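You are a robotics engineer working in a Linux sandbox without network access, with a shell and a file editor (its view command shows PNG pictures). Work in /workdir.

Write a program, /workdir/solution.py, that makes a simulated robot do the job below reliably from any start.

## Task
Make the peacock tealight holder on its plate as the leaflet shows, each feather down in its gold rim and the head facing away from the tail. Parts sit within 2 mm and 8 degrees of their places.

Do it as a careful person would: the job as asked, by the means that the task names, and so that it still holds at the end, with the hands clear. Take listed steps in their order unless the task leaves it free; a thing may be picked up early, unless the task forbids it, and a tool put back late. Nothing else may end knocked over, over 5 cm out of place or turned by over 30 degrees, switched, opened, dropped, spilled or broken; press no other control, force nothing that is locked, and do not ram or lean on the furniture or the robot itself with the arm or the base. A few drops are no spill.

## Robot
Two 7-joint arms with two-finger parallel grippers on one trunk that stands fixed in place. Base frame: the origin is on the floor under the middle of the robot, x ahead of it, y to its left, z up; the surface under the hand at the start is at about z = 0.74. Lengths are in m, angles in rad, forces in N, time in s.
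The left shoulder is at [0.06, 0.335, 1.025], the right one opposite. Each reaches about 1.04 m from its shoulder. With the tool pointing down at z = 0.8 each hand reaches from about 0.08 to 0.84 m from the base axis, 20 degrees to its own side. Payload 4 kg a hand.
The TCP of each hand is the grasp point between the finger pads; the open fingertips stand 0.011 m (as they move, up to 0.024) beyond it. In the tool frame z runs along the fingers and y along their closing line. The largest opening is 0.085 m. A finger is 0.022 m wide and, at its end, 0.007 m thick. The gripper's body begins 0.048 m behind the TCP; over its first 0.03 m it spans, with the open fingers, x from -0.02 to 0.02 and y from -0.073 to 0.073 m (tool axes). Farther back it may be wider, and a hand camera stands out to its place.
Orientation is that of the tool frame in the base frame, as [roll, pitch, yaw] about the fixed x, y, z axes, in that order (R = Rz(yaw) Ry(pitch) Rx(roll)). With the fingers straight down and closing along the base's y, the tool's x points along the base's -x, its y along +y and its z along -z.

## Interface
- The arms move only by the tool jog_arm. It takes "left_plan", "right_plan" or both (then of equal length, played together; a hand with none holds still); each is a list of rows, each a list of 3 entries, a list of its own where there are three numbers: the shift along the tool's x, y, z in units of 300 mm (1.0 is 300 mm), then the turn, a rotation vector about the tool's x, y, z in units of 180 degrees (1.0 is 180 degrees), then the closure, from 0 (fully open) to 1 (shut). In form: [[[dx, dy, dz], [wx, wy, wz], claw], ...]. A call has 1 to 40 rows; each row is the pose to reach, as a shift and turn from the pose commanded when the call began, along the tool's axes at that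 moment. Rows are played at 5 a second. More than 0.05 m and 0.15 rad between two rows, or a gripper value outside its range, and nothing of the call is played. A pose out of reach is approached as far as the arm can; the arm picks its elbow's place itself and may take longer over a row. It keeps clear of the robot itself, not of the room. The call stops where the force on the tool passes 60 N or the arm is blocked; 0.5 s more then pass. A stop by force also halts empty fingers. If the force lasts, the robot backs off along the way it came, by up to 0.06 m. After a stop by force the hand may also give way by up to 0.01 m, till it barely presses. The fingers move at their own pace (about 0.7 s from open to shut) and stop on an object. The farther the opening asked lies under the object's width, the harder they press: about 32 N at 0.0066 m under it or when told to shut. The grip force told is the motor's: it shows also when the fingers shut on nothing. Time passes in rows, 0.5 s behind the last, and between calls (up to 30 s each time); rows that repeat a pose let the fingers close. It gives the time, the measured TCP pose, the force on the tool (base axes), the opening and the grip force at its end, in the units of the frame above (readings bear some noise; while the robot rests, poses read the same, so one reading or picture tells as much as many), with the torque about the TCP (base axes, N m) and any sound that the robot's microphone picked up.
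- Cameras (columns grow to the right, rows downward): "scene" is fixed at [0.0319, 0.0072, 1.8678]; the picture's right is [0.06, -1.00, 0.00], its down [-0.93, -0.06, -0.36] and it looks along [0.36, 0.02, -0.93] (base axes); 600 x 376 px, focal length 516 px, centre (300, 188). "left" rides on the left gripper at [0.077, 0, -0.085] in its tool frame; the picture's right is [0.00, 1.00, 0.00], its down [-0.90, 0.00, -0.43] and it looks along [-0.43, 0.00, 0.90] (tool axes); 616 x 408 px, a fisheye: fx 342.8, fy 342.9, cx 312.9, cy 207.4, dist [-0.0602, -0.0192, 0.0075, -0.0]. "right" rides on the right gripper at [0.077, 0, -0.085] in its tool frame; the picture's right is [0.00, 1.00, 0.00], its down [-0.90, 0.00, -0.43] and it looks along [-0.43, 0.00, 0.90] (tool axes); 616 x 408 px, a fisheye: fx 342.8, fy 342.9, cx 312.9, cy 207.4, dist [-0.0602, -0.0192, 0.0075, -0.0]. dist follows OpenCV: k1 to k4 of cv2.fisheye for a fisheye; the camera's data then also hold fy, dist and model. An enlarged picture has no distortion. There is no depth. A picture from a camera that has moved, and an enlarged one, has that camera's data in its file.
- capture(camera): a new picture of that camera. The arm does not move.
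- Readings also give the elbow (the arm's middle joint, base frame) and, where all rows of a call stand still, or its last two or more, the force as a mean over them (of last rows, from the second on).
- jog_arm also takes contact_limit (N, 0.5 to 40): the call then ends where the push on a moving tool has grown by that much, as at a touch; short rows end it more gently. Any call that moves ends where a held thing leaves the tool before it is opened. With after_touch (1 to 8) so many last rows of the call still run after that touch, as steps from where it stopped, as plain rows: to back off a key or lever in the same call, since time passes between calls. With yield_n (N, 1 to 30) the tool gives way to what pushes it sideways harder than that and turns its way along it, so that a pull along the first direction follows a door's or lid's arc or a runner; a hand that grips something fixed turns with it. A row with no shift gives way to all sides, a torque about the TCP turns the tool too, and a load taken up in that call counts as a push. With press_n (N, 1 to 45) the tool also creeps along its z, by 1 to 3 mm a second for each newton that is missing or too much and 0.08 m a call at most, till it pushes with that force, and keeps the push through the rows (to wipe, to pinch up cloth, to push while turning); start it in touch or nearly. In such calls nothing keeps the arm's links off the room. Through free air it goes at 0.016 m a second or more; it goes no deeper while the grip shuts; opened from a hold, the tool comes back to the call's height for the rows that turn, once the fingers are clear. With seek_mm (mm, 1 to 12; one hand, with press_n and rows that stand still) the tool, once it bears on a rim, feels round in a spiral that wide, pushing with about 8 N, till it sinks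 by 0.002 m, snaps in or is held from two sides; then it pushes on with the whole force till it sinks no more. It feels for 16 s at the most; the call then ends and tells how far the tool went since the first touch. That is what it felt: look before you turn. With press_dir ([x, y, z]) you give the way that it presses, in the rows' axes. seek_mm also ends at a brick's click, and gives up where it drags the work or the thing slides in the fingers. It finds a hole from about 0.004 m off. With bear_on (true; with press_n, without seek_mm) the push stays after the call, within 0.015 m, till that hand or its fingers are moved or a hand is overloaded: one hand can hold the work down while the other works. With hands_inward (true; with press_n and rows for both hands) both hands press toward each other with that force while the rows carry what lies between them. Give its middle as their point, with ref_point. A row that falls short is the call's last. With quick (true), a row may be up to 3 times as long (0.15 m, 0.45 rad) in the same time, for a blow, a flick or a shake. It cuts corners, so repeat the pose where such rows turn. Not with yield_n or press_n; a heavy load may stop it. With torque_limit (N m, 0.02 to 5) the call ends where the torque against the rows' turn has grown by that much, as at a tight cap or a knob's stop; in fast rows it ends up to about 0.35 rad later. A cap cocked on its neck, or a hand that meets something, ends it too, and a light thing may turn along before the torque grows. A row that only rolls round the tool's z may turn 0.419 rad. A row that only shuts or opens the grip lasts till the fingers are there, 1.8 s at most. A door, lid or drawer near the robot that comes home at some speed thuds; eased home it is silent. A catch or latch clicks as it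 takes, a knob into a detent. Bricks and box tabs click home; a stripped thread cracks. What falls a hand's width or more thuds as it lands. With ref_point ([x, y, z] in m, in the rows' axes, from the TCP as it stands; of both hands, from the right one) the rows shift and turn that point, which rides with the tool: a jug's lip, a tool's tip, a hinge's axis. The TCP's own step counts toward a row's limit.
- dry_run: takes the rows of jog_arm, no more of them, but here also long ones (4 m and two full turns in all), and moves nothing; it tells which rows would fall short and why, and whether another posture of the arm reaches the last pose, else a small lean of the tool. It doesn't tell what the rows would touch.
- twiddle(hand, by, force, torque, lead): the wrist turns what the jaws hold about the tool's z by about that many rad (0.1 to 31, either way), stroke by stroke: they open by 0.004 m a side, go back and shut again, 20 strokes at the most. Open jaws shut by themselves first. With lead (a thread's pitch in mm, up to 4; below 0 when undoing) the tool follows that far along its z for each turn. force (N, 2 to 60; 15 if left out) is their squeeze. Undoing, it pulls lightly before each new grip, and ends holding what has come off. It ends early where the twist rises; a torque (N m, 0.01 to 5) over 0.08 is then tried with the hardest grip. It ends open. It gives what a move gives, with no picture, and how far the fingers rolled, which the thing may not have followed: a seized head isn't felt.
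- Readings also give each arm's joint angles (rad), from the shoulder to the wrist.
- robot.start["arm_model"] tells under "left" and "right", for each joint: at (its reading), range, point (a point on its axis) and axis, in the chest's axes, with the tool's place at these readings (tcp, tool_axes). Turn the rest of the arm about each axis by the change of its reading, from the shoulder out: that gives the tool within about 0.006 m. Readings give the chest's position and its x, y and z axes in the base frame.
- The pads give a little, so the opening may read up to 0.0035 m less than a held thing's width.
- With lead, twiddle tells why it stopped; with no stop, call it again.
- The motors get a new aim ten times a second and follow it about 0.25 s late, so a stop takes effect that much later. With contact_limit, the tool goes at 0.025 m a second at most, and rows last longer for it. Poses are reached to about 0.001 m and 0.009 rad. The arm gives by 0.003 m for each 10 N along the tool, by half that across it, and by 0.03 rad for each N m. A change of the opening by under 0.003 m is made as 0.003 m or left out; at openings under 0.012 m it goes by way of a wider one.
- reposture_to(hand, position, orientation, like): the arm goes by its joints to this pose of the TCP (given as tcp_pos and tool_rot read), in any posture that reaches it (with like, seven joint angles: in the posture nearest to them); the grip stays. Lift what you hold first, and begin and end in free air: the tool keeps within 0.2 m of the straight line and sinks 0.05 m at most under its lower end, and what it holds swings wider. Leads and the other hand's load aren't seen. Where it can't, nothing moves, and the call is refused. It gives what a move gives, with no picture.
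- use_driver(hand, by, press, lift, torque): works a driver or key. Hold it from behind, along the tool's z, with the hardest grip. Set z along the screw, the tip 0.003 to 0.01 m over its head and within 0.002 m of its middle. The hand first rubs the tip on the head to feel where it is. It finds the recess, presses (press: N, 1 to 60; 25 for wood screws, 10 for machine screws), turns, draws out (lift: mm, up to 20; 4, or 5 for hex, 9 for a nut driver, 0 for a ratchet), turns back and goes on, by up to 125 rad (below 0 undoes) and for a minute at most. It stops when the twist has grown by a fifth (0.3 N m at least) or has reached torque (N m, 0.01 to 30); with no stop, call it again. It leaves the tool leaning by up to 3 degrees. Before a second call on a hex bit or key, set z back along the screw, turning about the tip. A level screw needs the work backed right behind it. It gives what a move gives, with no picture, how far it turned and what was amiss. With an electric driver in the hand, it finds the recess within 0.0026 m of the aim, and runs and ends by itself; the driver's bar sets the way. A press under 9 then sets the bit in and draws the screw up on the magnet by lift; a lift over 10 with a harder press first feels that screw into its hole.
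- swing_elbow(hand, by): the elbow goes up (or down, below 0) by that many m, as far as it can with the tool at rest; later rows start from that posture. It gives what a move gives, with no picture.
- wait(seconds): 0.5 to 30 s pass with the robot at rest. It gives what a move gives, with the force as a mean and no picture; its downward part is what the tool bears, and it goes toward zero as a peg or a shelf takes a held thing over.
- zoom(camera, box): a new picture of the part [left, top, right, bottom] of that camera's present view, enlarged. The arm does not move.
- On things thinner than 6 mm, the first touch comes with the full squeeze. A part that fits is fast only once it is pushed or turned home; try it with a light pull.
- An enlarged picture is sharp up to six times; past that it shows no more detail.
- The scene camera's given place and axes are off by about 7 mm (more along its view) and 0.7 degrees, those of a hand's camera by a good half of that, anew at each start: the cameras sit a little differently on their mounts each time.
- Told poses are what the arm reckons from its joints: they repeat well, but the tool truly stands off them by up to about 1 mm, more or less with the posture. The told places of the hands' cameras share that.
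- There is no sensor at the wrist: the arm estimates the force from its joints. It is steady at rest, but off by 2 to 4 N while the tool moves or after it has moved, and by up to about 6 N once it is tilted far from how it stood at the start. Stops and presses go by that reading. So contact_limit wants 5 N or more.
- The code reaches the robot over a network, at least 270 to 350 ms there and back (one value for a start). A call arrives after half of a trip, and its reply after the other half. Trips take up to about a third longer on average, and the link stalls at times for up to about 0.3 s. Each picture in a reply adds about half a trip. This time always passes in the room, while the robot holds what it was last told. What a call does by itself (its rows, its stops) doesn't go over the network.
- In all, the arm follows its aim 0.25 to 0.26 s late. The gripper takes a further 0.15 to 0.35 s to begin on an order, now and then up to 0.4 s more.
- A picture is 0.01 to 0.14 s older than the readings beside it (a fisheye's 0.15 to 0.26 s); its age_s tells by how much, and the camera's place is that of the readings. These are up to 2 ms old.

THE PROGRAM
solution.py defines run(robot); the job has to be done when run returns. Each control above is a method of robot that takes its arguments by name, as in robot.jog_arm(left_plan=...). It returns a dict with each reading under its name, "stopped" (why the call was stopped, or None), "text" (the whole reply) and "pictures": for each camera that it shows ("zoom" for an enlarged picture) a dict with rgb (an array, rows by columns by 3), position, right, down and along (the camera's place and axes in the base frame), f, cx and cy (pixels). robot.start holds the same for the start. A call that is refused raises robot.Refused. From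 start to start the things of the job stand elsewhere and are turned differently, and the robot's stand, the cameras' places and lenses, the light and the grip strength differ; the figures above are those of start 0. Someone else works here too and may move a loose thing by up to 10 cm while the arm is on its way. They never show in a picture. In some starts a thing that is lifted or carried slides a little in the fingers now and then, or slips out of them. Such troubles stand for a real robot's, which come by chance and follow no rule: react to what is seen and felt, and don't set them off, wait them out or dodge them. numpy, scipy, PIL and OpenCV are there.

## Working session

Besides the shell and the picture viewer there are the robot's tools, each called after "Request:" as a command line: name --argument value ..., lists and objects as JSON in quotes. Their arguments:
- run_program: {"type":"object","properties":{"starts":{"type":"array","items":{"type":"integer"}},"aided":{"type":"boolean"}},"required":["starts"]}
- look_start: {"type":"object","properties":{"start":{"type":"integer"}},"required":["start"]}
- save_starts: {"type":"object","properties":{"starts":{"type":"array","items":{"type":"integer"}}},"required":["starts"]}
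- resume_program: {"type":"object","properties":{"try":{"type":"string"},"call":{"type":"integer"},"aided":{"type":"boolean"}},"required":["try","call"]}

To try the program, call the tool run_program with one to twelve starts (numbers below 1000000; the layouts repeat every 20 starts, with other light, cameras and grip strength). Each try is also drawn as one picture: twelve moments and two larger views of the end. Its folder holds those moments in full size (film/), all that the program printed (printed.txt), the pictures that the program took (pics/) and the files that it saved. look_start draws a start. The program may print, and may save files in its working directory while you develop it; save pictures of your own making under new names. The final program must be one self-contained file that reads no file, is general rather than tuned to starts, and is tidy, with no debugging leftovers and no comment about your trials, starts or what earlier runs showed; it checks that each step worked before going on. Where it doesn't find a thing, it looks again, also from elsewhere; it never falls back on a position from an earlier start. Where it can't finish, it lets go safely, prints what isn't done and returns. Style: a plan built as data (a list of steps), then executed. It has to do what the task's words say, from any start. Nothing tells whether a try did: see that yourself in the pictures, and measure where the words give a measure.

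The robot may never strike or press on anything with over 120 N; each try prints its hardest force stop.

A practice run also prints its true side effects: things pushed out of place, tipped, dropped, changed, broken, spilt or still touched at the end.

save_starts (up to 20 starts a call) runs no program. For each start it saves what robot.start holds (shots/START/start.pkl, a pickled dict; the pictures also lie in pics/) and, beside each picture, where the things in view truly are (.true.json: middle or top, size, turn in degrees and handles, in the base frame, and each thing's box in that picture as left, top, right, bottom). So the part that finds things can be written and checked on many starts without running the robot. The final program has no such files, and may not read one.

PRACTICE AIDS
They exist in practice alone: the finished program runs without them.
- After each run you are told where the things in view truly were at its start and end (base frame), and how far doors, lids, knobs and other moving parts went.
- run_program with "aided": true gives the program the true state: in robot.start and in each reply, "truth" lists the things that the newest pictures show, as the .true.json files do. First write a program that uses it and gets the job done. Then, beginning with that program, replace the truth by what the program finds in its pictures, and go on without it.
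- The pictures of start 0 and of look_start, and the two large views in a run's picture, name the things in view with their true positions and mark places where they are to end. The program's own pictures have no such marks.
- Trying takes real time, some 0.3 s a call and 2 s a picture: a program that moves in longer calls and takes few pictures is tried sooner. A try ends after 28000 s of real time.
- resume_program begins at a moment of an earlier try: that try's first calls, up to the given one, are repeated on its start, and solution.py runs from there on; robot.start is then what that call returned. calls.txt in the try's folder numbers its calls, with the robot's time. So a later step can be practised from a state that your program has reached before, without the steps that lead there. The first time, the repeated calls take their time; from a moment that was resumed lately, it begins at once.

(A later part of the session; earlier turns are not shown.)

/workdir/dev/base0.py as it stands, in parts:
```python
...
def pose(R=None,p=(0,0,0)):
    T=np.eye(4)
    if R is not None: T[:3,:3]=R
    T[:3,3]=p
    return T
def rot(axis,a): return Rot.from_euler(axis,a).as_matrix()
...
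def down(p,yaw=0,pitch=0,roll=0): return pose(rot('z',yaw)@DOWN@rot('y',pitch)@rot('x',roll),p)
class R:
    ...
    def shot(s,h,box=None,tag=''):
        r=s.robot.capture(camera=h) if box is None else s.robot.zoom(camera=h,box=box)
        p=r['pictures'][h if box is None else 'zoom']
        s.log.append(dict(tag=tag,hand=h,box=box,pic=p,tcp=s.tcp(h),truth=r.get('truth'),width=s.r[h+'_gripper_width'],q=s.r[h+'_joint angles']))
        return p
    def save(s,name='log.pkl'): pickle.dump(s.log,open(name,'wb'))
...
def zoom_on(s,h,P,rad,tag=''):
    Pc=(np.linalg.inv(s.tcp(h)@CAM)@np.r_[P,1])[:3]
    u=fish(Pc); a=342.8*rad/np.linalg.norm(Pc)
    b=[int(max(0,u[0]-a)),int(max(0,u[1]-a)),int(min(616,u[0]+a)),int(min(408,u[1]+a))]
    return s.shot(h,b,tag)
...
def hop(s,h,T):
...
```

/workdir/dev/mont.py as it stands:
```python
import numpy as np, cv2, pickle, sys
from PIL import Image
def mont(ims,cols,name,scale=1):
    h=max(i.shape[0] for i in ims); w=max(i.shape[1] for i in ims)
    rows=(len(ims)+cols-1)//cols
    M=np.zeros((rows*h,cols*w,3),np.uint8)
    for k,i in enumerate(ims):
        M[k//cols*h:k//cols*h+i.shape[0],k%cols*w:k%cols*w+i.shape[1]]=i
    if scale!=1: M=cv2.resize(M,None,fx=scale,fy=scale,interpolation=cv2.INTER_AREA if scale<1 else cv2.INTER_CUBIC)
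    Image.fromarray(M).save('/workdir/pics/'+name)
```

Request:
run_program --starts '[0]'

```text
start 0: the program ran to its end; ended at 169 s after 81 calls; force stops 0; side effects: none; picture: runs/006_start0/film.png
truly, at the start (base frame, m): peacock plate middle [0.412, 0.025, 0.772], turned -90.0 degrees; purple silk bangle middle [0.254, -0.163, 0.756], turned 89.0 degrees; gold silk bangle middle [0.373, -0.188, 0.756], turned -2.0 degrees; purple silk bangle middle [0.497, -0.361, 0.745], turned -144.0 degrees; candle cup middle [0.235, -0.047, 0.757], turned -100.0 degrees; tealight middle [0.533, -0.16, 0.759], turned -172.0 degrees; peacock head middle [0.405, -0.365, 0.78], turned 1.0 degrees; large teal feather middle [0.459, 0.187, 0.757], turned -48.0 degrees; large blue feather middle [0.538, 0.264, 0.757], turned 10.0 degrees; large teal feather middle [0.28, 0.414, 0.746], turned -98.0 degrees; large blue feather middle [0.232, 0.014, 0.749], turned 94.0 degrees; large teal feather middle [0.336, 0.409, 0.746], turned 32.0 degrees; large blue feather middle [0.305, 0.329, 0.757], turned 123.0 degrees; large teal feather middle [0.347, 0.224, 0.757], turned 65.0 degrees; small green feather middle [0.255, 0.125, 0.757], turned -32.0 degrees; small green feather middle [0.223, 0.344, 0.746], turned -113.0 degrees
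truly, at the end (base frame, m): peacock plate middle [0.412, 0.025, 0.772], turned -90.0 degrees; purple silk bangle middle [0.254, -0.163, 0.756], turned 89.0 degrees; gold silk bangle middle [0.373, -0.188, 0.756], turned -2.0 degrees; purple silk bangle middle [0.497, -0.361, 0.745], turned -144.0 degrees; candle cup middle [0.235, -0.047, 0.757], turned -100.0 degrees; tealight middle [0.533, -0.16, 0.759], turned -172.0 degrees; peacock head middle [0.405, -0.365, 0.78], turned 1.0 degrees; large teal feather middle [0.459, 0.187, 0.757], turned -48.0 degrees; large blue feather middle [0.538, 0.264, 0.757], turned 10.0 degrees; large teal feather middle [0.28, 0.414, 0.746], turned -98.0 degrees; large blue feather middle [0.232, 0.014, 0.749], turned 94.0 degrees; large teal feather middle [0.336, 0.409, 0.746], turned 32.0 degrees; large blue feather middle [0.305, 0.329, 0.757], turned 123.0 degrees; large teal feather middle [0.347, 0.224, 0.757], turned 65.0 degrees; small green feather middle [0.255, 0.125, 0.757], turned -32.0 degrees; small green feather middle [0.223, 0.344, 0.746], turned -113.0 degrees
0.02] [0.63 0.28 0.   2.34 0.8  0.73 0.85] 7.5
hop [ 0.405 -0.281  0.886] err [ 0.5  0.6 -0. ] [ 0.003 -0.003 -0.   ] None dq [ 0.    0.   -0.   -0.   -0.    0.01  0.  ] [0.52 0.48 0.   1.96 0.51 1.03 0.71] 2.5
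hop [ 0.461 -0.302  0.886] err [ 0.1 -0.1 -0.4] [ 0.    -0.001  0.001] None dq [-0.    0.   -0.01 -0.    0.    0.   -0.01] [0.27 0.69 0.   1.53 0.27 1.36 0.46] 2.7
hop [ 0.489 -0.365  0.886] err [-0.6  0.   0.1] [ 0.005  0.003 -0.001] None dq [-0.   -0.    0.    0.   -0.01 -0.    0.01] [-0.06  0.81  0.    1.28  0.03  1.55  0.06] 2.6
hop [ 0.466 -0.423  0.886] err [0.1 0.3 0.3] [0.002 0.004 0.002] None dq [ 0.01 -0.    0.02  0.01 -0.01 -0.    0.01] [-0.37  0.75  0.    1.41 -0.19  1.45 -0.33] 2.7
hop [ 0.406 -0.449  0.886] err [ 0.4 -0.1  0. ] [0.003 0.002 0.003] None dq [ 0.01 -0.    0.01  0.   -0.01 -0.    0.01] [-0.66  0.55  0.    1.82 -0.43  1.13 -0.64] 2.6
hop [ 0.428 -0.365  0.913] err [-0.  -0.4  0.2] [ 0.002 -0.    -0.002] None dq [-0.02 -0.   -0.02  0.    0.01 -0.   -0.01] [-0.1   0.31  0.    1.96 -0.    0.87  0.1 ] 3.6
hop [ 0.405 -0.396  0.912] err [-0.1  0.4 -0.4] [-0.003 -0.002 -0.001] None dq [-0.03 -0.   -0.04 -0.    0.01 -0.01 -0.02] [-0.5   0.4   0.    1.93 -0.41  1.05  2.32] 7.9
hop [ 0.402 -0.33   0.94 ] err [-0.2  0.1 -0.4] [0.004 0.002 0.003] None dq [-0.04  0.   -0.04 -0.01  0.01  0.01 -0.01] [-0.    0.21  0.    1.99 -0.    0.94  1.64] 3.5
hop [ 0.35 -0.25  0.85] err [ 0.2  0.  -0.2] [ 0.004 -0.002 -0.001] None dq [-0.02  0.   -0.02 -0.    0.02  0.   -0.02] [ 0.26  0.32  0.    2.26 -0.    0.57  1.88] 2.1
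[0. 0. 0.] [0. 0. 0.] 143.7
[0.3 0.  0. ] [0. 0. 0.] 144.7
[0.6 0.  0. ] [0. 0. 0.] 145.8
[0.9 0.  0. ] [0. 0. 0.] 146.8
[1.2 0.  0. ] [ 1.1  0.6 -0. ] 147.8
[0.9 0.  0. ] [1.1 0.6 0.1] 148.9
[0.6 0.  0. ] [-0.  -0.1  0.1] 149.9
[0.3 0.  0. ] [ 0.1 -0.1  0. ] 150.9
[-0.  0.  0.] [ 0.1 -0.1  0. ] 152.0
[-0.3  0.   0. ] [ 0.1 -0.1  0. ] 153.0
[-0.3  0.3  0. ] [ 0.1 -0.1  0. ] 154.0
[-0.3  0.6  0. ] [-0.4  0.8 -0. ] 155.1
[-0.3  0.9  0. ] [-0.3  0.7 -0. ] 156.1
[-0.3  1.2  0. ] [-0.3  0.7 -0. ] 157.1
[-0.3  0.9  0. ] [-0.3  0.7 -0. ] 158.2
[-0.3  0.6  0. ] [-0.3  0.7 -0. ] 159.2
[-0.3  0.3  0. ] [-0.3  0.7 -0. ] 160.2
[-0.3 -0.   0. ] [ 0.1 -0.  -0. ] 161.2
[-0.3 -0.3  0. ] [-0.9 -0.7  0.1] 162.3
[-0.3 -0.3 10. ] [-0.5 -0.6 10.3] 163.3
[-0.3 -0.3 10. ] [-0.5 -0.6 10. ] 164.3
[-0.3 -0.3 12. ] [-1.1 -0.1 12.1] 165.4
[-0.3 -0.3 14. ] [-0.4 -0.8 14.5] 166.4
[-0.3 -0.3 10. ] [-0.7 -0.2 10.1] 167.4
[-0.3 -0.3 14. ] [-0.7 -0.4 13.8] 168.5
```

```bash
cd /workdir; head -32 runs/006_start0/printed.txt | cut -c1-220; python3 - <<'E'
import sys; sys.path.insert(0,'dev')
from mont import *
L=pickle.load(open('runs/006_start0/log.pkl','rb'))
print([(i,l['tag']) for i,l in enumerate(L)])
mont([l['pic']['rgb'] for l in L if l['tag']!='head'],4,'m.png',0.5)
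mont([l['pic']['rgb'][:,130:490] for l in L if l['tag']=='head'],5,'m2.png',0.85)
E
```

```text
hop [ 0.229 -0.045  0.854] err [ 0.1 -0.1  0.1] [0.001 0.    0.001] None dq [-0.03  0.   -0.03 -0.    0.02  0.   -0.02] [ 1.03  0.36  0.    2.16 -0.    0.62  1.81] 3.1
time: 3.1
left_tcp_pos: [0.5074, 0.511, 0.9938]
left_tool_rot: [-3.141, 0.0, -3.14]
left_wrist_force: [0.2, 0.5, -0.2]
left_ft_torque: [-0.13, 0.07, -0.04]
left_gripper_width: 0.0853
left_gripper_force: 0.1
left_joint angles: [0.033, 0.501, 0.668, 1.457, -0.314, 1.292, -2.48]
left_elbow: [0.266, 0.3299, 1.3918]
right_tcp_pos: [0.2288, -0.0452, 0.8537]
right_tool_rot: [-3.141, 0.0, 2.841]
right_wrist_force: [-0.5, 0.0, -1.3]
right_ft_torque: [-0.03, -0.2, 0.04]
right_gripper_width: 0.0853
right_gripper_force: 0.0
right_joint angles: [1.004, 0.361, -0.033, 2.159, 0.021, 0.623, 1.789]
right_elbow: [0.1442, -0.208, 1.4188]
chest position: [0.0, -0.0001, 1.0249]
chest axes: [[1.0, 0.0, 0.0], [0.0, 1.0, 0.0], [0.0, 0.0, 1.0]]
hop [ 0.265 -0.056  0.849] err [ 0.4  0.1 -0.3] [ 0.003 -0.004  0.001] None dq [-0.05  0.   -0.07 -0.    0.04 -0.01 -0.05] [ 0.64  0.53  0.    1.98 -0.41  0.92  2.5 ] 3.5
hop [ 0.236 -0.008  0.846] err [-0.4 -0.2 -0.1] [0.002 0.004 0.001] None dq [-0.01 -0.   -0.02  0.01  0.01 -0.   -0.01] [1.17 0.63 0.   1.75 0.14 1.09 0.28] 7.8
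hop [ 0.27  -0.046  0.848] err [ 0.   0.4 -0.2] [-0.    -0.    -0.002] None dq [ 0.  0.  0.  0. -0.  0.  0.] [ 0.76  0.54  0.    1.91 -0.24  0.93 -0.55] 4.0
hop [ 0.232 -0.012  0.917] err [0.  0.1 0.1] [ 0.    -0.002 -0.002] None dq [-0.04  0.   -0.05 -0.    0.02  0.   -0.02] [ 1.07  0.29  0.    1.97 -0.    0.88  0.57] 4.7
hop [ 0.248 -0.161  0.853] err [ 0.5 -0.1  0.4] [0.005 0.002 0.004] None dq [-0.02  0.   -0.03 -0.01  0.02  0.01 -0.02] [ 0.73  0.23  0.    2.39 -0.    0.52  2.11] 5.5
hop [ 0.284 -0.172  0.848] err [-0.2 -0.2 -0.2] [ 0.003 -0.004  0.001] None dq [-0.04 -0.   -0.05 -0.    0.03 -0.01 -0.04] [ 0.34  0.48  0.    2.1  -0.3   0.91  2.73] 3.2
hop [ 0.255 -0.124  0.845] err [ 0.  -0.3  0.2] [ 0.001 -0.004 -0.006] None dq [-0.01  0.   -0.01 -0.    0.01  0.01 -0.  ] [1.   0.48 0.   2.07 0.23 0.9  0.37] 8.3
hop [ 0.289 -0.162  0.847] err [ 0.3  0.3 -0.1] [ 0.     0.002 -0.   ] None dq [-0. -0. -0. -0.  0. -0. -0.] [ 0.49  0.46  0.    2.08 -0.17  0.88 -0.32] 3.5
hop [ 0.251 -0.128  0.916] err [0.1 0.  0.1] [-0.002 -0.003  0.005] None dq [-0.07  0.   -0.09 -0.    0.02  0.   -0.03] [ 0.81  0.12  0.    2.21 -0.    0.81  0.83] 4.9
hop [ 0.367 -0.186  0.853] err [ 0.3 -0.1  0.1] [-0.002 -0.     0.006] None dq [-0.02  0.   -0.03  0.    0.02 -0.   -0.02] [ 0.43  0.37  0.    2.14 -0.    0.63  2.41] 5.5
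hop [ 0.403 -0.197  0.848] err [-0.1  0.6 -0.3] [ 0.002  0.001 -0.001] None dq [-0.03  0.   -0.05 -0.01  0.03 -0.   -0.03] [ 0.21  0.64  0.    1.74 -0.21  1.12  2.76] 2.9
hop [ 0.374 -0.149  0.845] err [-0.1 -0.2 -0.7] [ 0.004 -0.    -0.004] None dq [ 0.01 -0.    0.02 -0.   -0.01  0.    0.02] [0.73 0.57 0.   1.88 0.31 0.96 0.6 ] 7.7
[(0, 'cup'), (1, 'cup'), (2, 'cup'), (3, 'cup'), (4, 'purple'), (5, 'purple'), (6, 'purple'), (7, 'purple'), (8, 'gold'), (9, 'gold'), (10, 'gold'), (11, 'gold'), (12, 'light'), (13, 'light'), (14, 'light'), (15, 'light'), (16, 'head'), (17, 'head'), (18, 'head'), (19, 'head'), (20, 'head'), (21, 'head'), (22, 'head'), (23, 'head'), (24, 'head')]
```

View /workdir/pics/m.png

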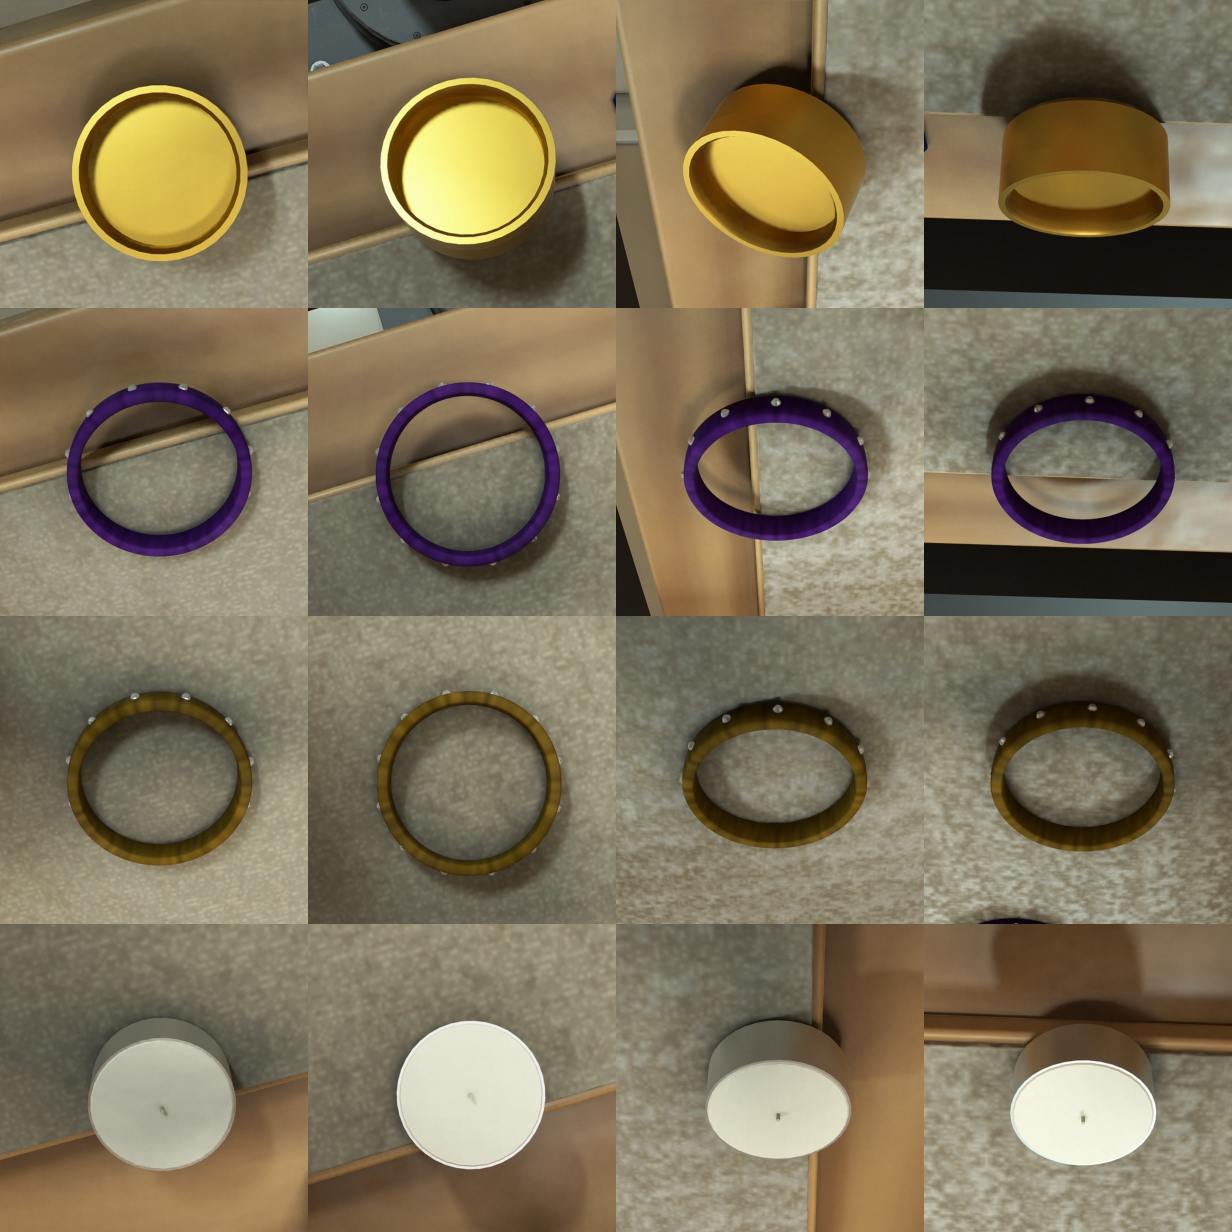

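View /workdir/pics/m2.png

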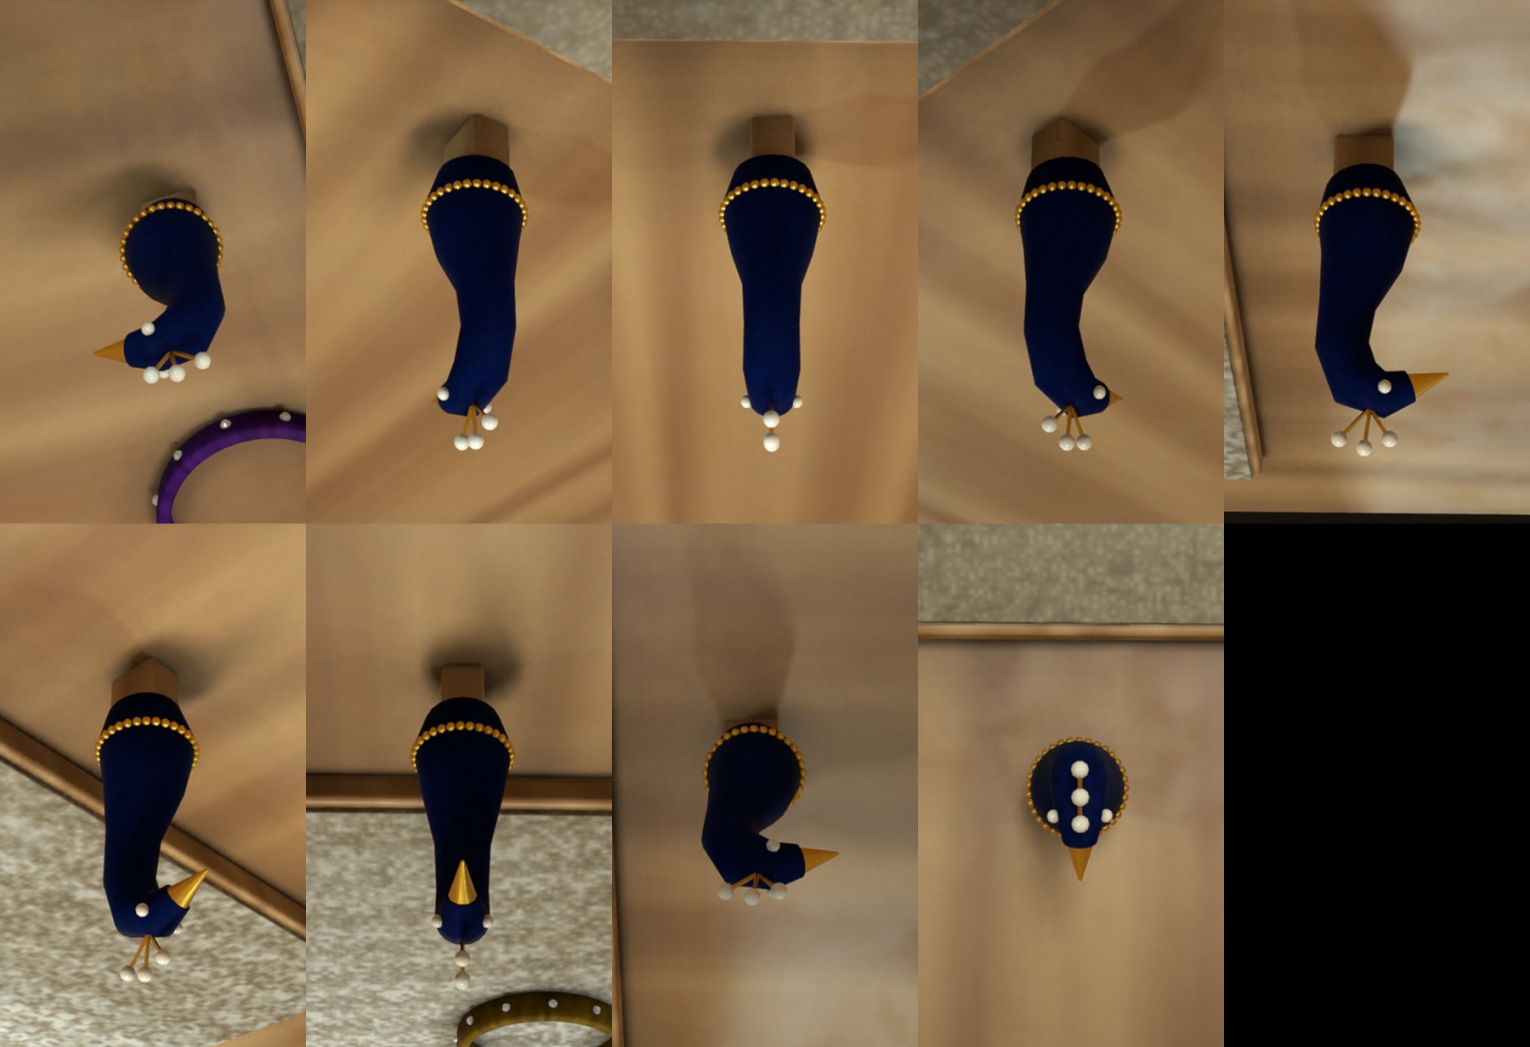

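```bash
cd /workdir; cat > dev/ba.py <<'E'
# bundle adjustment on felt features -> hand-eye correction for the recorded views
import sys; sys.path.insert(0,'/workdir/dev')
from mont import *
from base0 import *
from scipy.optimize import least_squares
def camT(p): 
    R=np.array([p['right'],p['down'],p['along']]).T
    return pose(Rot.from_matrix(R).as_matrix(),p['position'])
def ex(v): return pose(Rot.from_rotvec(v[3:6]).as_matrix(),v[:3])
def proj(T,p,P):
    Q=(P-T[:3,3])@T[:3,:3]
    return Q[...,:2]/Q[...,2:]*p['f']+[p['cx']-.5,p['cy']-.5]
def back(T,p,uv,z):
    d=np.c_[(uv-[p['cx']-.5,p['cy']-.5])/p['f'],np.ones(len(uv))]@T[:3,:3].T
    return T[:3,3]+d*((z-T[2,3])/d[:,2])[:,None]
def rect(T,p,z,x0,x1,y0,y1,res):
    X,Y=np.meshgrid(np.arange(x1,x0,-res),np.arange(y1,y0,-res),indexing='ij')
    uv=proj(T,p,np.dstack([X,Y,np.full_like(X,z)])).astype(np.float32)
    return cv2.remap(p['rgb'],uv[...,0],uv[...,1],cv2.INTER_CUBIC)
if __name__=='__main__':
    L=pickle.load(open('runs/005_start0/log.pkl','rb'))
    V=[l['pic'] for l in L if l['tag']=='plate']
    im=[rect(camT(p),p,0.765,0.29,0.54,-0.115,0.165,0.0004) for p in V]
    mont([im[1],im[3]],2,'m.png')
E
python3 dev/ba.py
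```

```text
(no output)
```

View /workdir/pics/m.png

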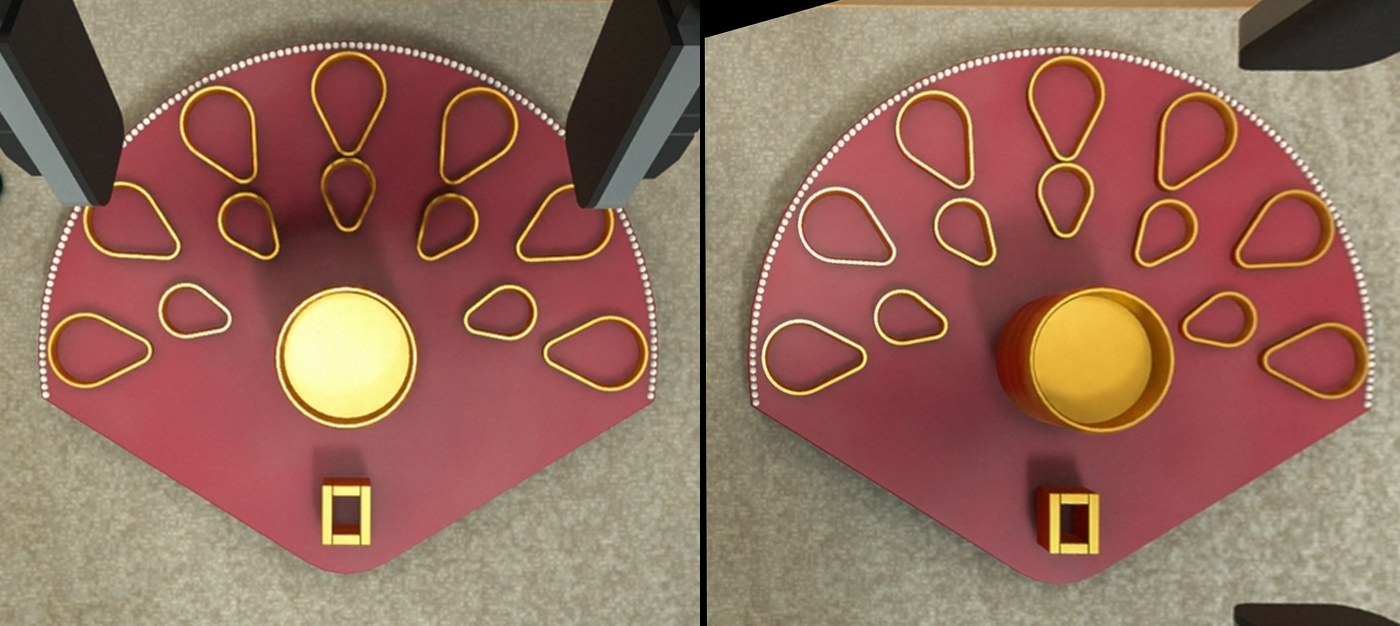

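```bash
cd /workdir; cat > dev/geo.py <<'E'
from ba import *
from scipy.ndimage import map_coordinates, gaussian_filter
def drop(R,r,d,n=40):
    a=np.arange(n)*2*np.pi/n+0.01
    N=np.c_[np.cos(a),np.sin(a)]
    al=np.arcsin((R-r)/d)
    P=np.where((N[:,0]>np.sin(al))[:,None],N*r+[d,0],N*R)
    t=np.linspace(0.12,0.88,7)[:,None]
    out=[P];on=[N]
    for s in(1,-1):
        m=np.array([np.sin(al),s*np.cos(al)])
        out.append(m*R*(1-t)+(m*r+[d,0])*t); on.append(np.tile(m,(7,1)))
    return np.vstack(out),np.vstack(on)
names='Rl rl dl ringl Rs rs ds rings wall zr Rpo Rpi zp sx sl sw swall zs Rplate zplate'.split()
g0=np.array([13.5,3,21.5,105,9.5,3,14,69,1.5,0,26,24,27,-60,7.8,5.3,4,8,125,-3.])*1e-3
def model(g):
    Rl,rl,dl,ringl,Rs,rs,ds,rings,wall,zr,Rpo,Rpi,zp,sx,sl,sw,swall,zs,Rplate,zplate=g
    P=[];N=[]
    for R,r,d,ring,angs in((Rl,rl,dl,ringl,np.arange(-90,91,30)),(Rs,rs,ds,rings,np.arange(-72,73,36))):
        p,n=drop(R,r,d)
        for a in np.radians(angs):
            M=rot('z',a+np.pi)[:2,:2]; c=ring*np.array([np.cos(a),np.sin(a)])
            P+=[np.c_[p@M.T+c,np.zeros(len(p))],np.c_[(p+n*wall)@M.T+c,np.zeros(len(p))]]; N+=[-n@M.T,n@M.T]
    a=np.arange(90)*2*np.pi/90; n=np.c_[np.cos(a),np.sin(a)]
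    P+=[np.c_[n*Rpo,np.full(90,zp)]]; N+=[n]
    t=np.linspace(-.8,.8,9)
    for e,sg in((0,-1),(swall,1)):
        for s in(1,-1):
            P.append(np.c_[np.full(9,sx+s*(sl+e)),t*(sw+e),np.full(9,zs)]); N.append(np.tile([s*sg,0],(9,1)))
            P.append(np.c_[sx+t*(sl+e),np.full(9,s*(sw+e)),np.full(9,zs)]); N.append(np.tile([0,s*sg],(9,1)))
    N=np.vstack(N)
    return np.vstack(P),np.c_[N,np.zeros(len(N))]
def edges(F,uv,n,rng):
    t=np.arange(-rng-1,rng+1.01,0.5)
    S=uv[:,None]+n[:,None]*t[:,None]
    v=map_coordinates(F,[S[...,1],S[...,0]],order=1,cval=np.nan)
    d=np.nan_to_num(v[:,:-2]-v[:,2:]); k=d[:,1:-1].argmax(1)+1; i=np.arange(len(uv))
    a,b,c=d[i,k-1],d[i,k],d[i,k+1]
    off=t[k+1]+0.5*np.clip(0.5*(a-c)/np.minimum(a-2*b+c,-1e-9),-1,1)
    return off,b
if __name__=='__main__':
    L=pickle.load(open('runs/005_start0/log.pkl','rb'))
    V=[l['pic'] for l in L if l['tag'] in('plate','post','socket')]
    key=[tuple(np.round(p['position'],3)) for p in V]; tags=[l['tag'] for l in L if l['tag'] in('plate','post','socket')]
    vid=np.cumsum([t=='plate' for t in tags])-1; nv=vid.max()+1
    F=[gaussian_filter(p['rgb'][...,1].astype(float)-0.6*p['rgb'][...,2],0.7) for p in V]
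    Ts=[camT(p) for p in V]
    x=np.r_[0.3945,0.025,0.766,0,0,0,np.zeros(6),g0,np.zeros(6*nv)]
    def un(x): return ex(x[:6]),ex(x[6:12]),x[12:12+len(g0)],x[12+len(g0):].reshape(-1,6)
    for it,(rng,free) in enumerate([(14,0),(10,0),(7,0),(4,1),(3,1),(2,1),(2,1)]):
        W,X,g,dv=un(x); P,N=model(g); Pw=P@W[:3,:3].T+W[:3,3]; Nw=N@W[:3,:3].T
        obs=[]
        for j,p in enumerate(V):
            T=Ts[j]@X@ex(dv[vid[j]])
            view=Pw-T[:3,3]; view/=np.linalg.norm(view,axis=1)[:,None]
            ok=(view*Nw).sum(1)>0.02
            uv=proj(T,p,Pw); tn=proj(T,p,Pw+1e-4*np.cross([0,0,1],Nw))-uv; n=np.c_[tn[:,1],-tn[:,0]]; n/=np.linalg.norm(n,axis=1)[:,None]
            n*=np.sign(((proj(T,p,Pw+1e-4*Nw)-uv)*n).sum(1))[:,None]
            off,s=edges(F[j],uv,n,rng*(1 if tags[j]=='plate' else 2.5))
            ok&=(s>8)&(uv>5).all(1)&(uv<610).all(1)
            obs.append((ok,(uv+n*off[:,None])[ok],n[ok]))
        def res(x):
            W,X,g,dv=un(x); P,N=model(g); Pw=P@W[:3,:3].T+W[:3,3]
            r=[((proj(Ts[j]@X@ex(dv[vid[j]]),p,Pw[o[0]])-o[1])*o[2]).sum(1)/(1 if tags[j]=='plate' else 2) for j,(p,o) in enumerate(zip(V,obs))]
            return np.concatenate(r+[(dv/[5e-4,5e-4,5e-4,2e-3,2e-3,2e-3]).ravel()*(1 if free else 10),(g-g0)*(100 if free else 1e5)])
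        r=least_squares(res,x,loss='soft_l1',f_scale=0.5 if free else 1.5,x_scale='jac',max_nfev=12); x=r.x
        print(it,np.median(np.abs(r.fun)),len(r.fun),np.round(x[:12]*1000,2))
    W,X,g,dv=un(x)
    print(dict(zip(names,np.round(g*1000,2)))); print(np.round(dv*1000,2))
    pickle.dump((W,X,g,dv),open('dev/cal0.pkl','wb'))
E
cd /workdir && time PYTHONPATH=dev python3 dev/geo.py | sed 's/np.float64//g'
```

```text
Traceback (most recent call last):
  File "/workdir/dev/geo.py", line 1, in <module>
    from ba import *
  File "/workdir/dev/ba.py", line 3, in <module>
    from mont import *
  File "/workdir/dev/mont.py", line 1, in <module>
    import numpy as np, cv2, pickle, sys
ModuleNotFoundError: No module named 'cv2'

real	0m0.105s
user	0m0.141s
sys	0m0.015s
```

```bash
cd /workdir; echo $PYTHONPATH; time python3 dev/geo.py | sed 's/np.float64//g'
```

```text
0 1.0919438255283327 8937 [ 3.9480e+02  2.4450e+01  7.6739e+02  3.7000e-01  3.2300e+00 -4.2300e+00
 -2.0100e+00 -2.4800e+00 -1.8600e+00  5.6600e+00  1.9500e+00 -1.1800e+00]
1 0.6779988883163854 9340 [ 3.9477e+02  2.4460e+01  7.6684e+02 -4.9000e-01  3.6300e+00  6.6500e+00
 -2.9200e+00 -3.5700e+00 -4.8000e-01  2.5500e+00  5.6200e+00 -1.1590e+01]
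2 0.6384675800444766 9315 [ 3.9481e+02  2.4460e+01  7.6691e+02 -3.7000e-01  3.8100e+00  5.9100e+00
 -2.9100e+00 -3.4400e+00 -5.4000e-01  2.9400e+00  5.5500e+00 -1.0890e+01]
3 0.23049226974762388 8838 [ 3.9528e+02  2.4420e+01  7.6597e+02 -5.0000e-02  8.7000e-01 -1.4000e-01
 -2.2000e+00 -3.1300e+00  2.9000e+00  4.7700e+00  2.8300e+00 -5.2700e+00]
4 0.18546017968524953 8447 [ 3.9531e+02  2.4420e+01  7.6615e+02 -1.6000e-01  3.2000e-01 -7.1000e-01
 -2.1500e+00 -3.1200e+00  2.6500e+00  4.6900e+00  2.5900e+00 -4.6700e+00]
5 0.1540375312171864 7977 [ 3.9531e+02  2.4420e+01  7.6631e+02 -2.1000e-01  9.0000e-02 -1.0700e+00
 -2.1100e+00 -3.1100e+00  2.3800e+00  4.6600e+00  2.4000e+00 -4.3300e+00]
6 0.14744394118203502 7947 [ 3.9531e+02  2.4420e+01  7.6633e+02 -2.0000e-01  1.2000e-01 -1.1600e+00
 -2.1000e+00 -3.1100e+00  2.3900e+00  4.6800e+00  2.3700e+00 -4.2600e+00]
{'Rl': (13.41), 'rl': (4.0), 'dl': (20.76), 'ringl': (103.6), 'Rs': (9.42), 'rs': (4.67), 'ds': (11.92), 'rings': (65.66), 'wall': (1.48), 'zr': (0.0), 'Rpo': (24.73), 'Rpi': (24.0), 'zp': (27.02), 'sx': (-61.8), 'sl': (7.51), 'sw': (5.47), 'swall': (3.67), 'zs': (8.16), 'Rplate': (125.0), 'zplate': (-3.0)}
[[ 0.02 -0.33 -0.17  0.   -0.2  -0.26]
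 [-0.08  0.02  0.03 -0.25 -0.28  0.35]
 [ 0.08  0.08 -0.06 -0.77 -0.44  1.94]
 [ 0.05 -0.07  0.43 -0.27  0.8  -0.56]
 [ 0.11  0.42 -0.15  2.51  0.44 -0.42]
 [-0.22 -0.32  0.46 -3.32  0.59  1.02]
 [ 0.17 -0.31 -0.09  0.28 -0.18  1.21]
 [ 0.45  0.26 -0.46  0.24 -1.61  1.26]
 [ 0.16  0.21  0.35 -0.47  0.14  0.11]
 [-0.15 -0.56 -0.06 -0.35  0.14 -1.6 ]
 [-0.21  0.18  0.02  2.03 -0.06 -1.74]
 [-0.38  0.1   0.    0.56  0.15 -1.14]]
real	0m14.129s
user	0m22.321s
sys	0m0.364s
```

```bash
cd /workdir; cat > dev/geo2.py <<'E'
from geo import *
L=pickle.load(open('runs/005_start0/log.pkl','rb'))
W,X,g,dv=pickle.load(open('dev/cal0.pkl','rb'))
V=[l['pic'] for l in L if l['tag'] in('plate',)]
p=V[1]; T=np.linalg.inv(W)@camT(p)@X@ex(dv[1])
im=rect(T,p,-0.003,-0.1,0.135,-0.135,0.135,0.00025)
def px(P): return np.c_[(0.135-P[:,1])/0.00025,(0.135-P[:,0])/0.00025]
P,N=model(g)
c=T[:3,3]; P=c+(P-c)*((-0.003-c[2])/(P[:,2]-c[2]))[:,None]
a=np.arange(200)*np.pi/100
P=np.vstack([P,np.c_[np.cos(a),np.sin(a),0*a]*0.125])
for u in px(P): im[int(np.clip(round(u[1]),0,im.shape[0]-1)),int(np.clip(round(u[0]),0,im.shape[1]-1))]=(0,0,255)
mont([im],1,'m.png',1.3)
E
python3 dev/geo2.py
```

```text
(no output)
```

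View /workdir/pics/m.png

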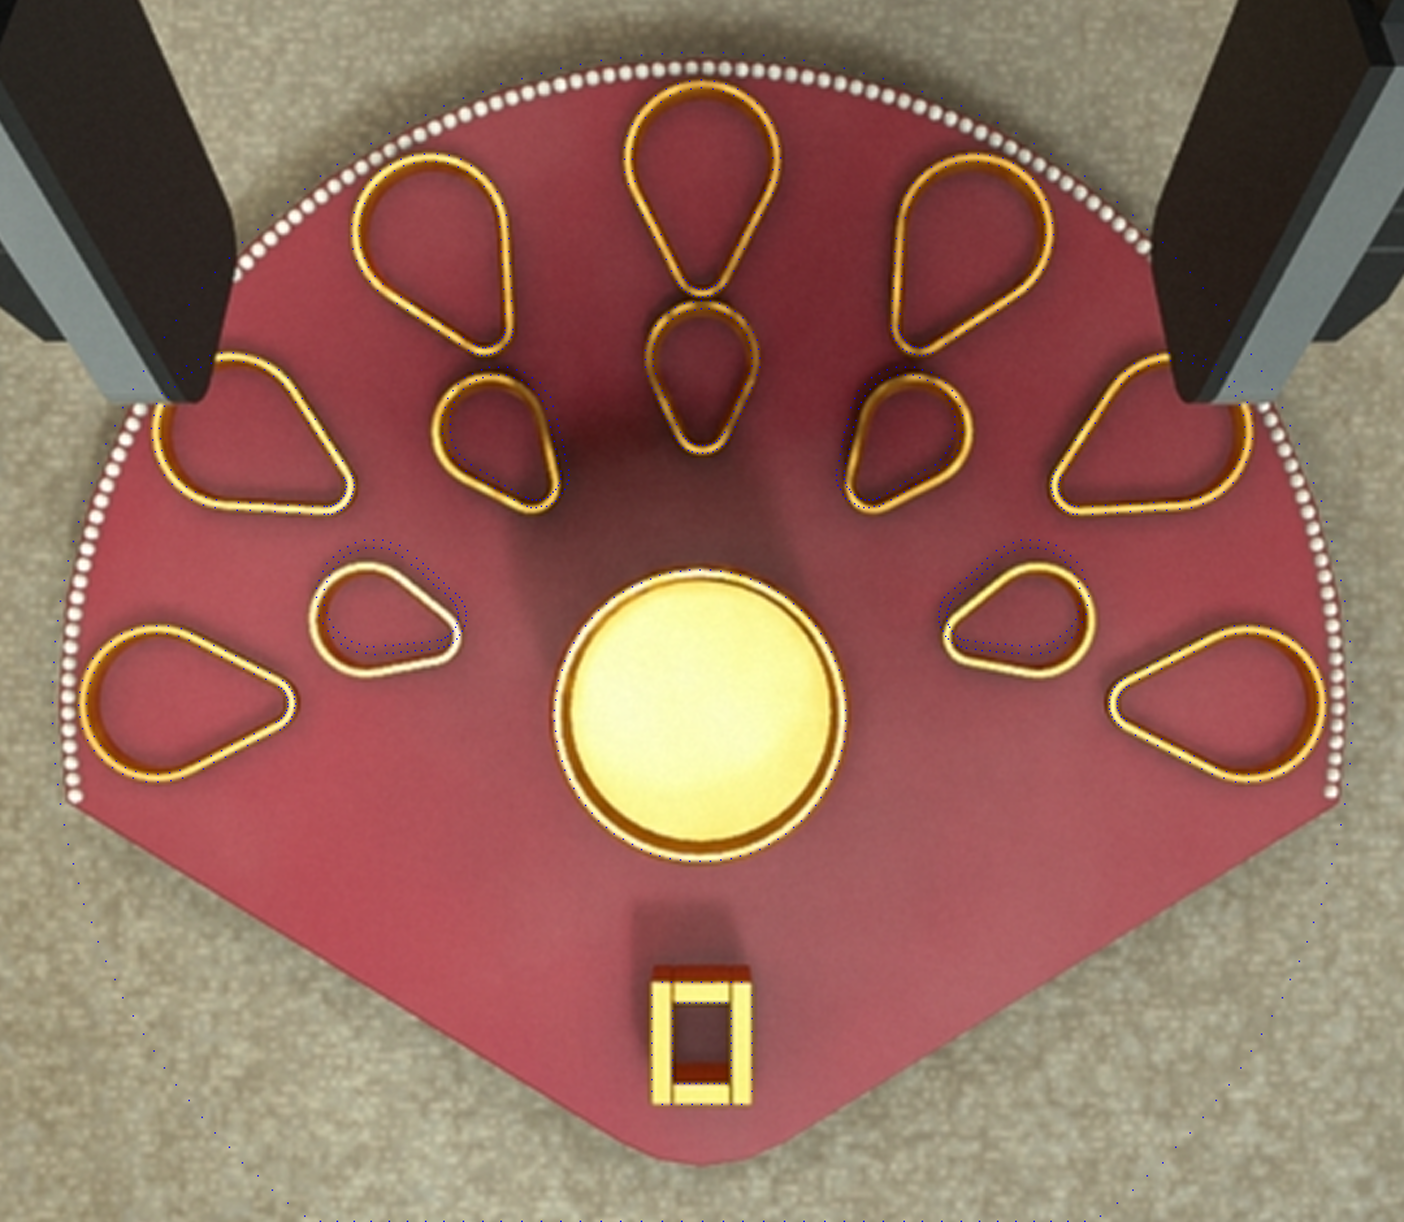

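```bash
cd /workdir; cat dev/base0.py > solution.py; cat >> solution.py <<'E'
def run(robot):
    s=R(robot)
    pl=[t for t in robot.start['truth'] if 'plate' in t['name']][0]
    P=np.array(pl['centre']); P[2]=0.766
    park={'left':down([0.35,0.5,1.05],1.57),'right':down([0.35,-0.55,1.05],-1.57)}
    for h,sg in (('right',-1),('left',1)):
        o='left' if h=='right' else 'right'
        hop(s,o,park[o])
        for yaw,pitch,dist,off in ((0.,0,0.4,(0,0)),(0.6*sg,0,0.35,(0,0.15*sg)),(0.6*sg,0,0.35,(0,-0.12*sg)),(0.3*sg,0.4,0.25,(0,0)),(1.57*sg,0,0.17,(0,0)),(1.57*sg,-0.4,0.25,(0,0)),(3.14*sg,0,0.28,(0,0)),(4.5*sg,0,0.2,(0,0))):
            if hop(s,h,view(P+[off[0],off[1],0],dist,yaw,pitch,0.43)): zoom_on(s,h,P,0.125,'plate')
        hop(s,h,view(P+[0,0.2*sg,0],0.4,1.57*sg,0,0.3)); s.shot(h,[100,0,520,278],'survey')
        s.shot(h,[150,200,470,408],'fingers')
    s.save()
E
```

```text
(no output)
```

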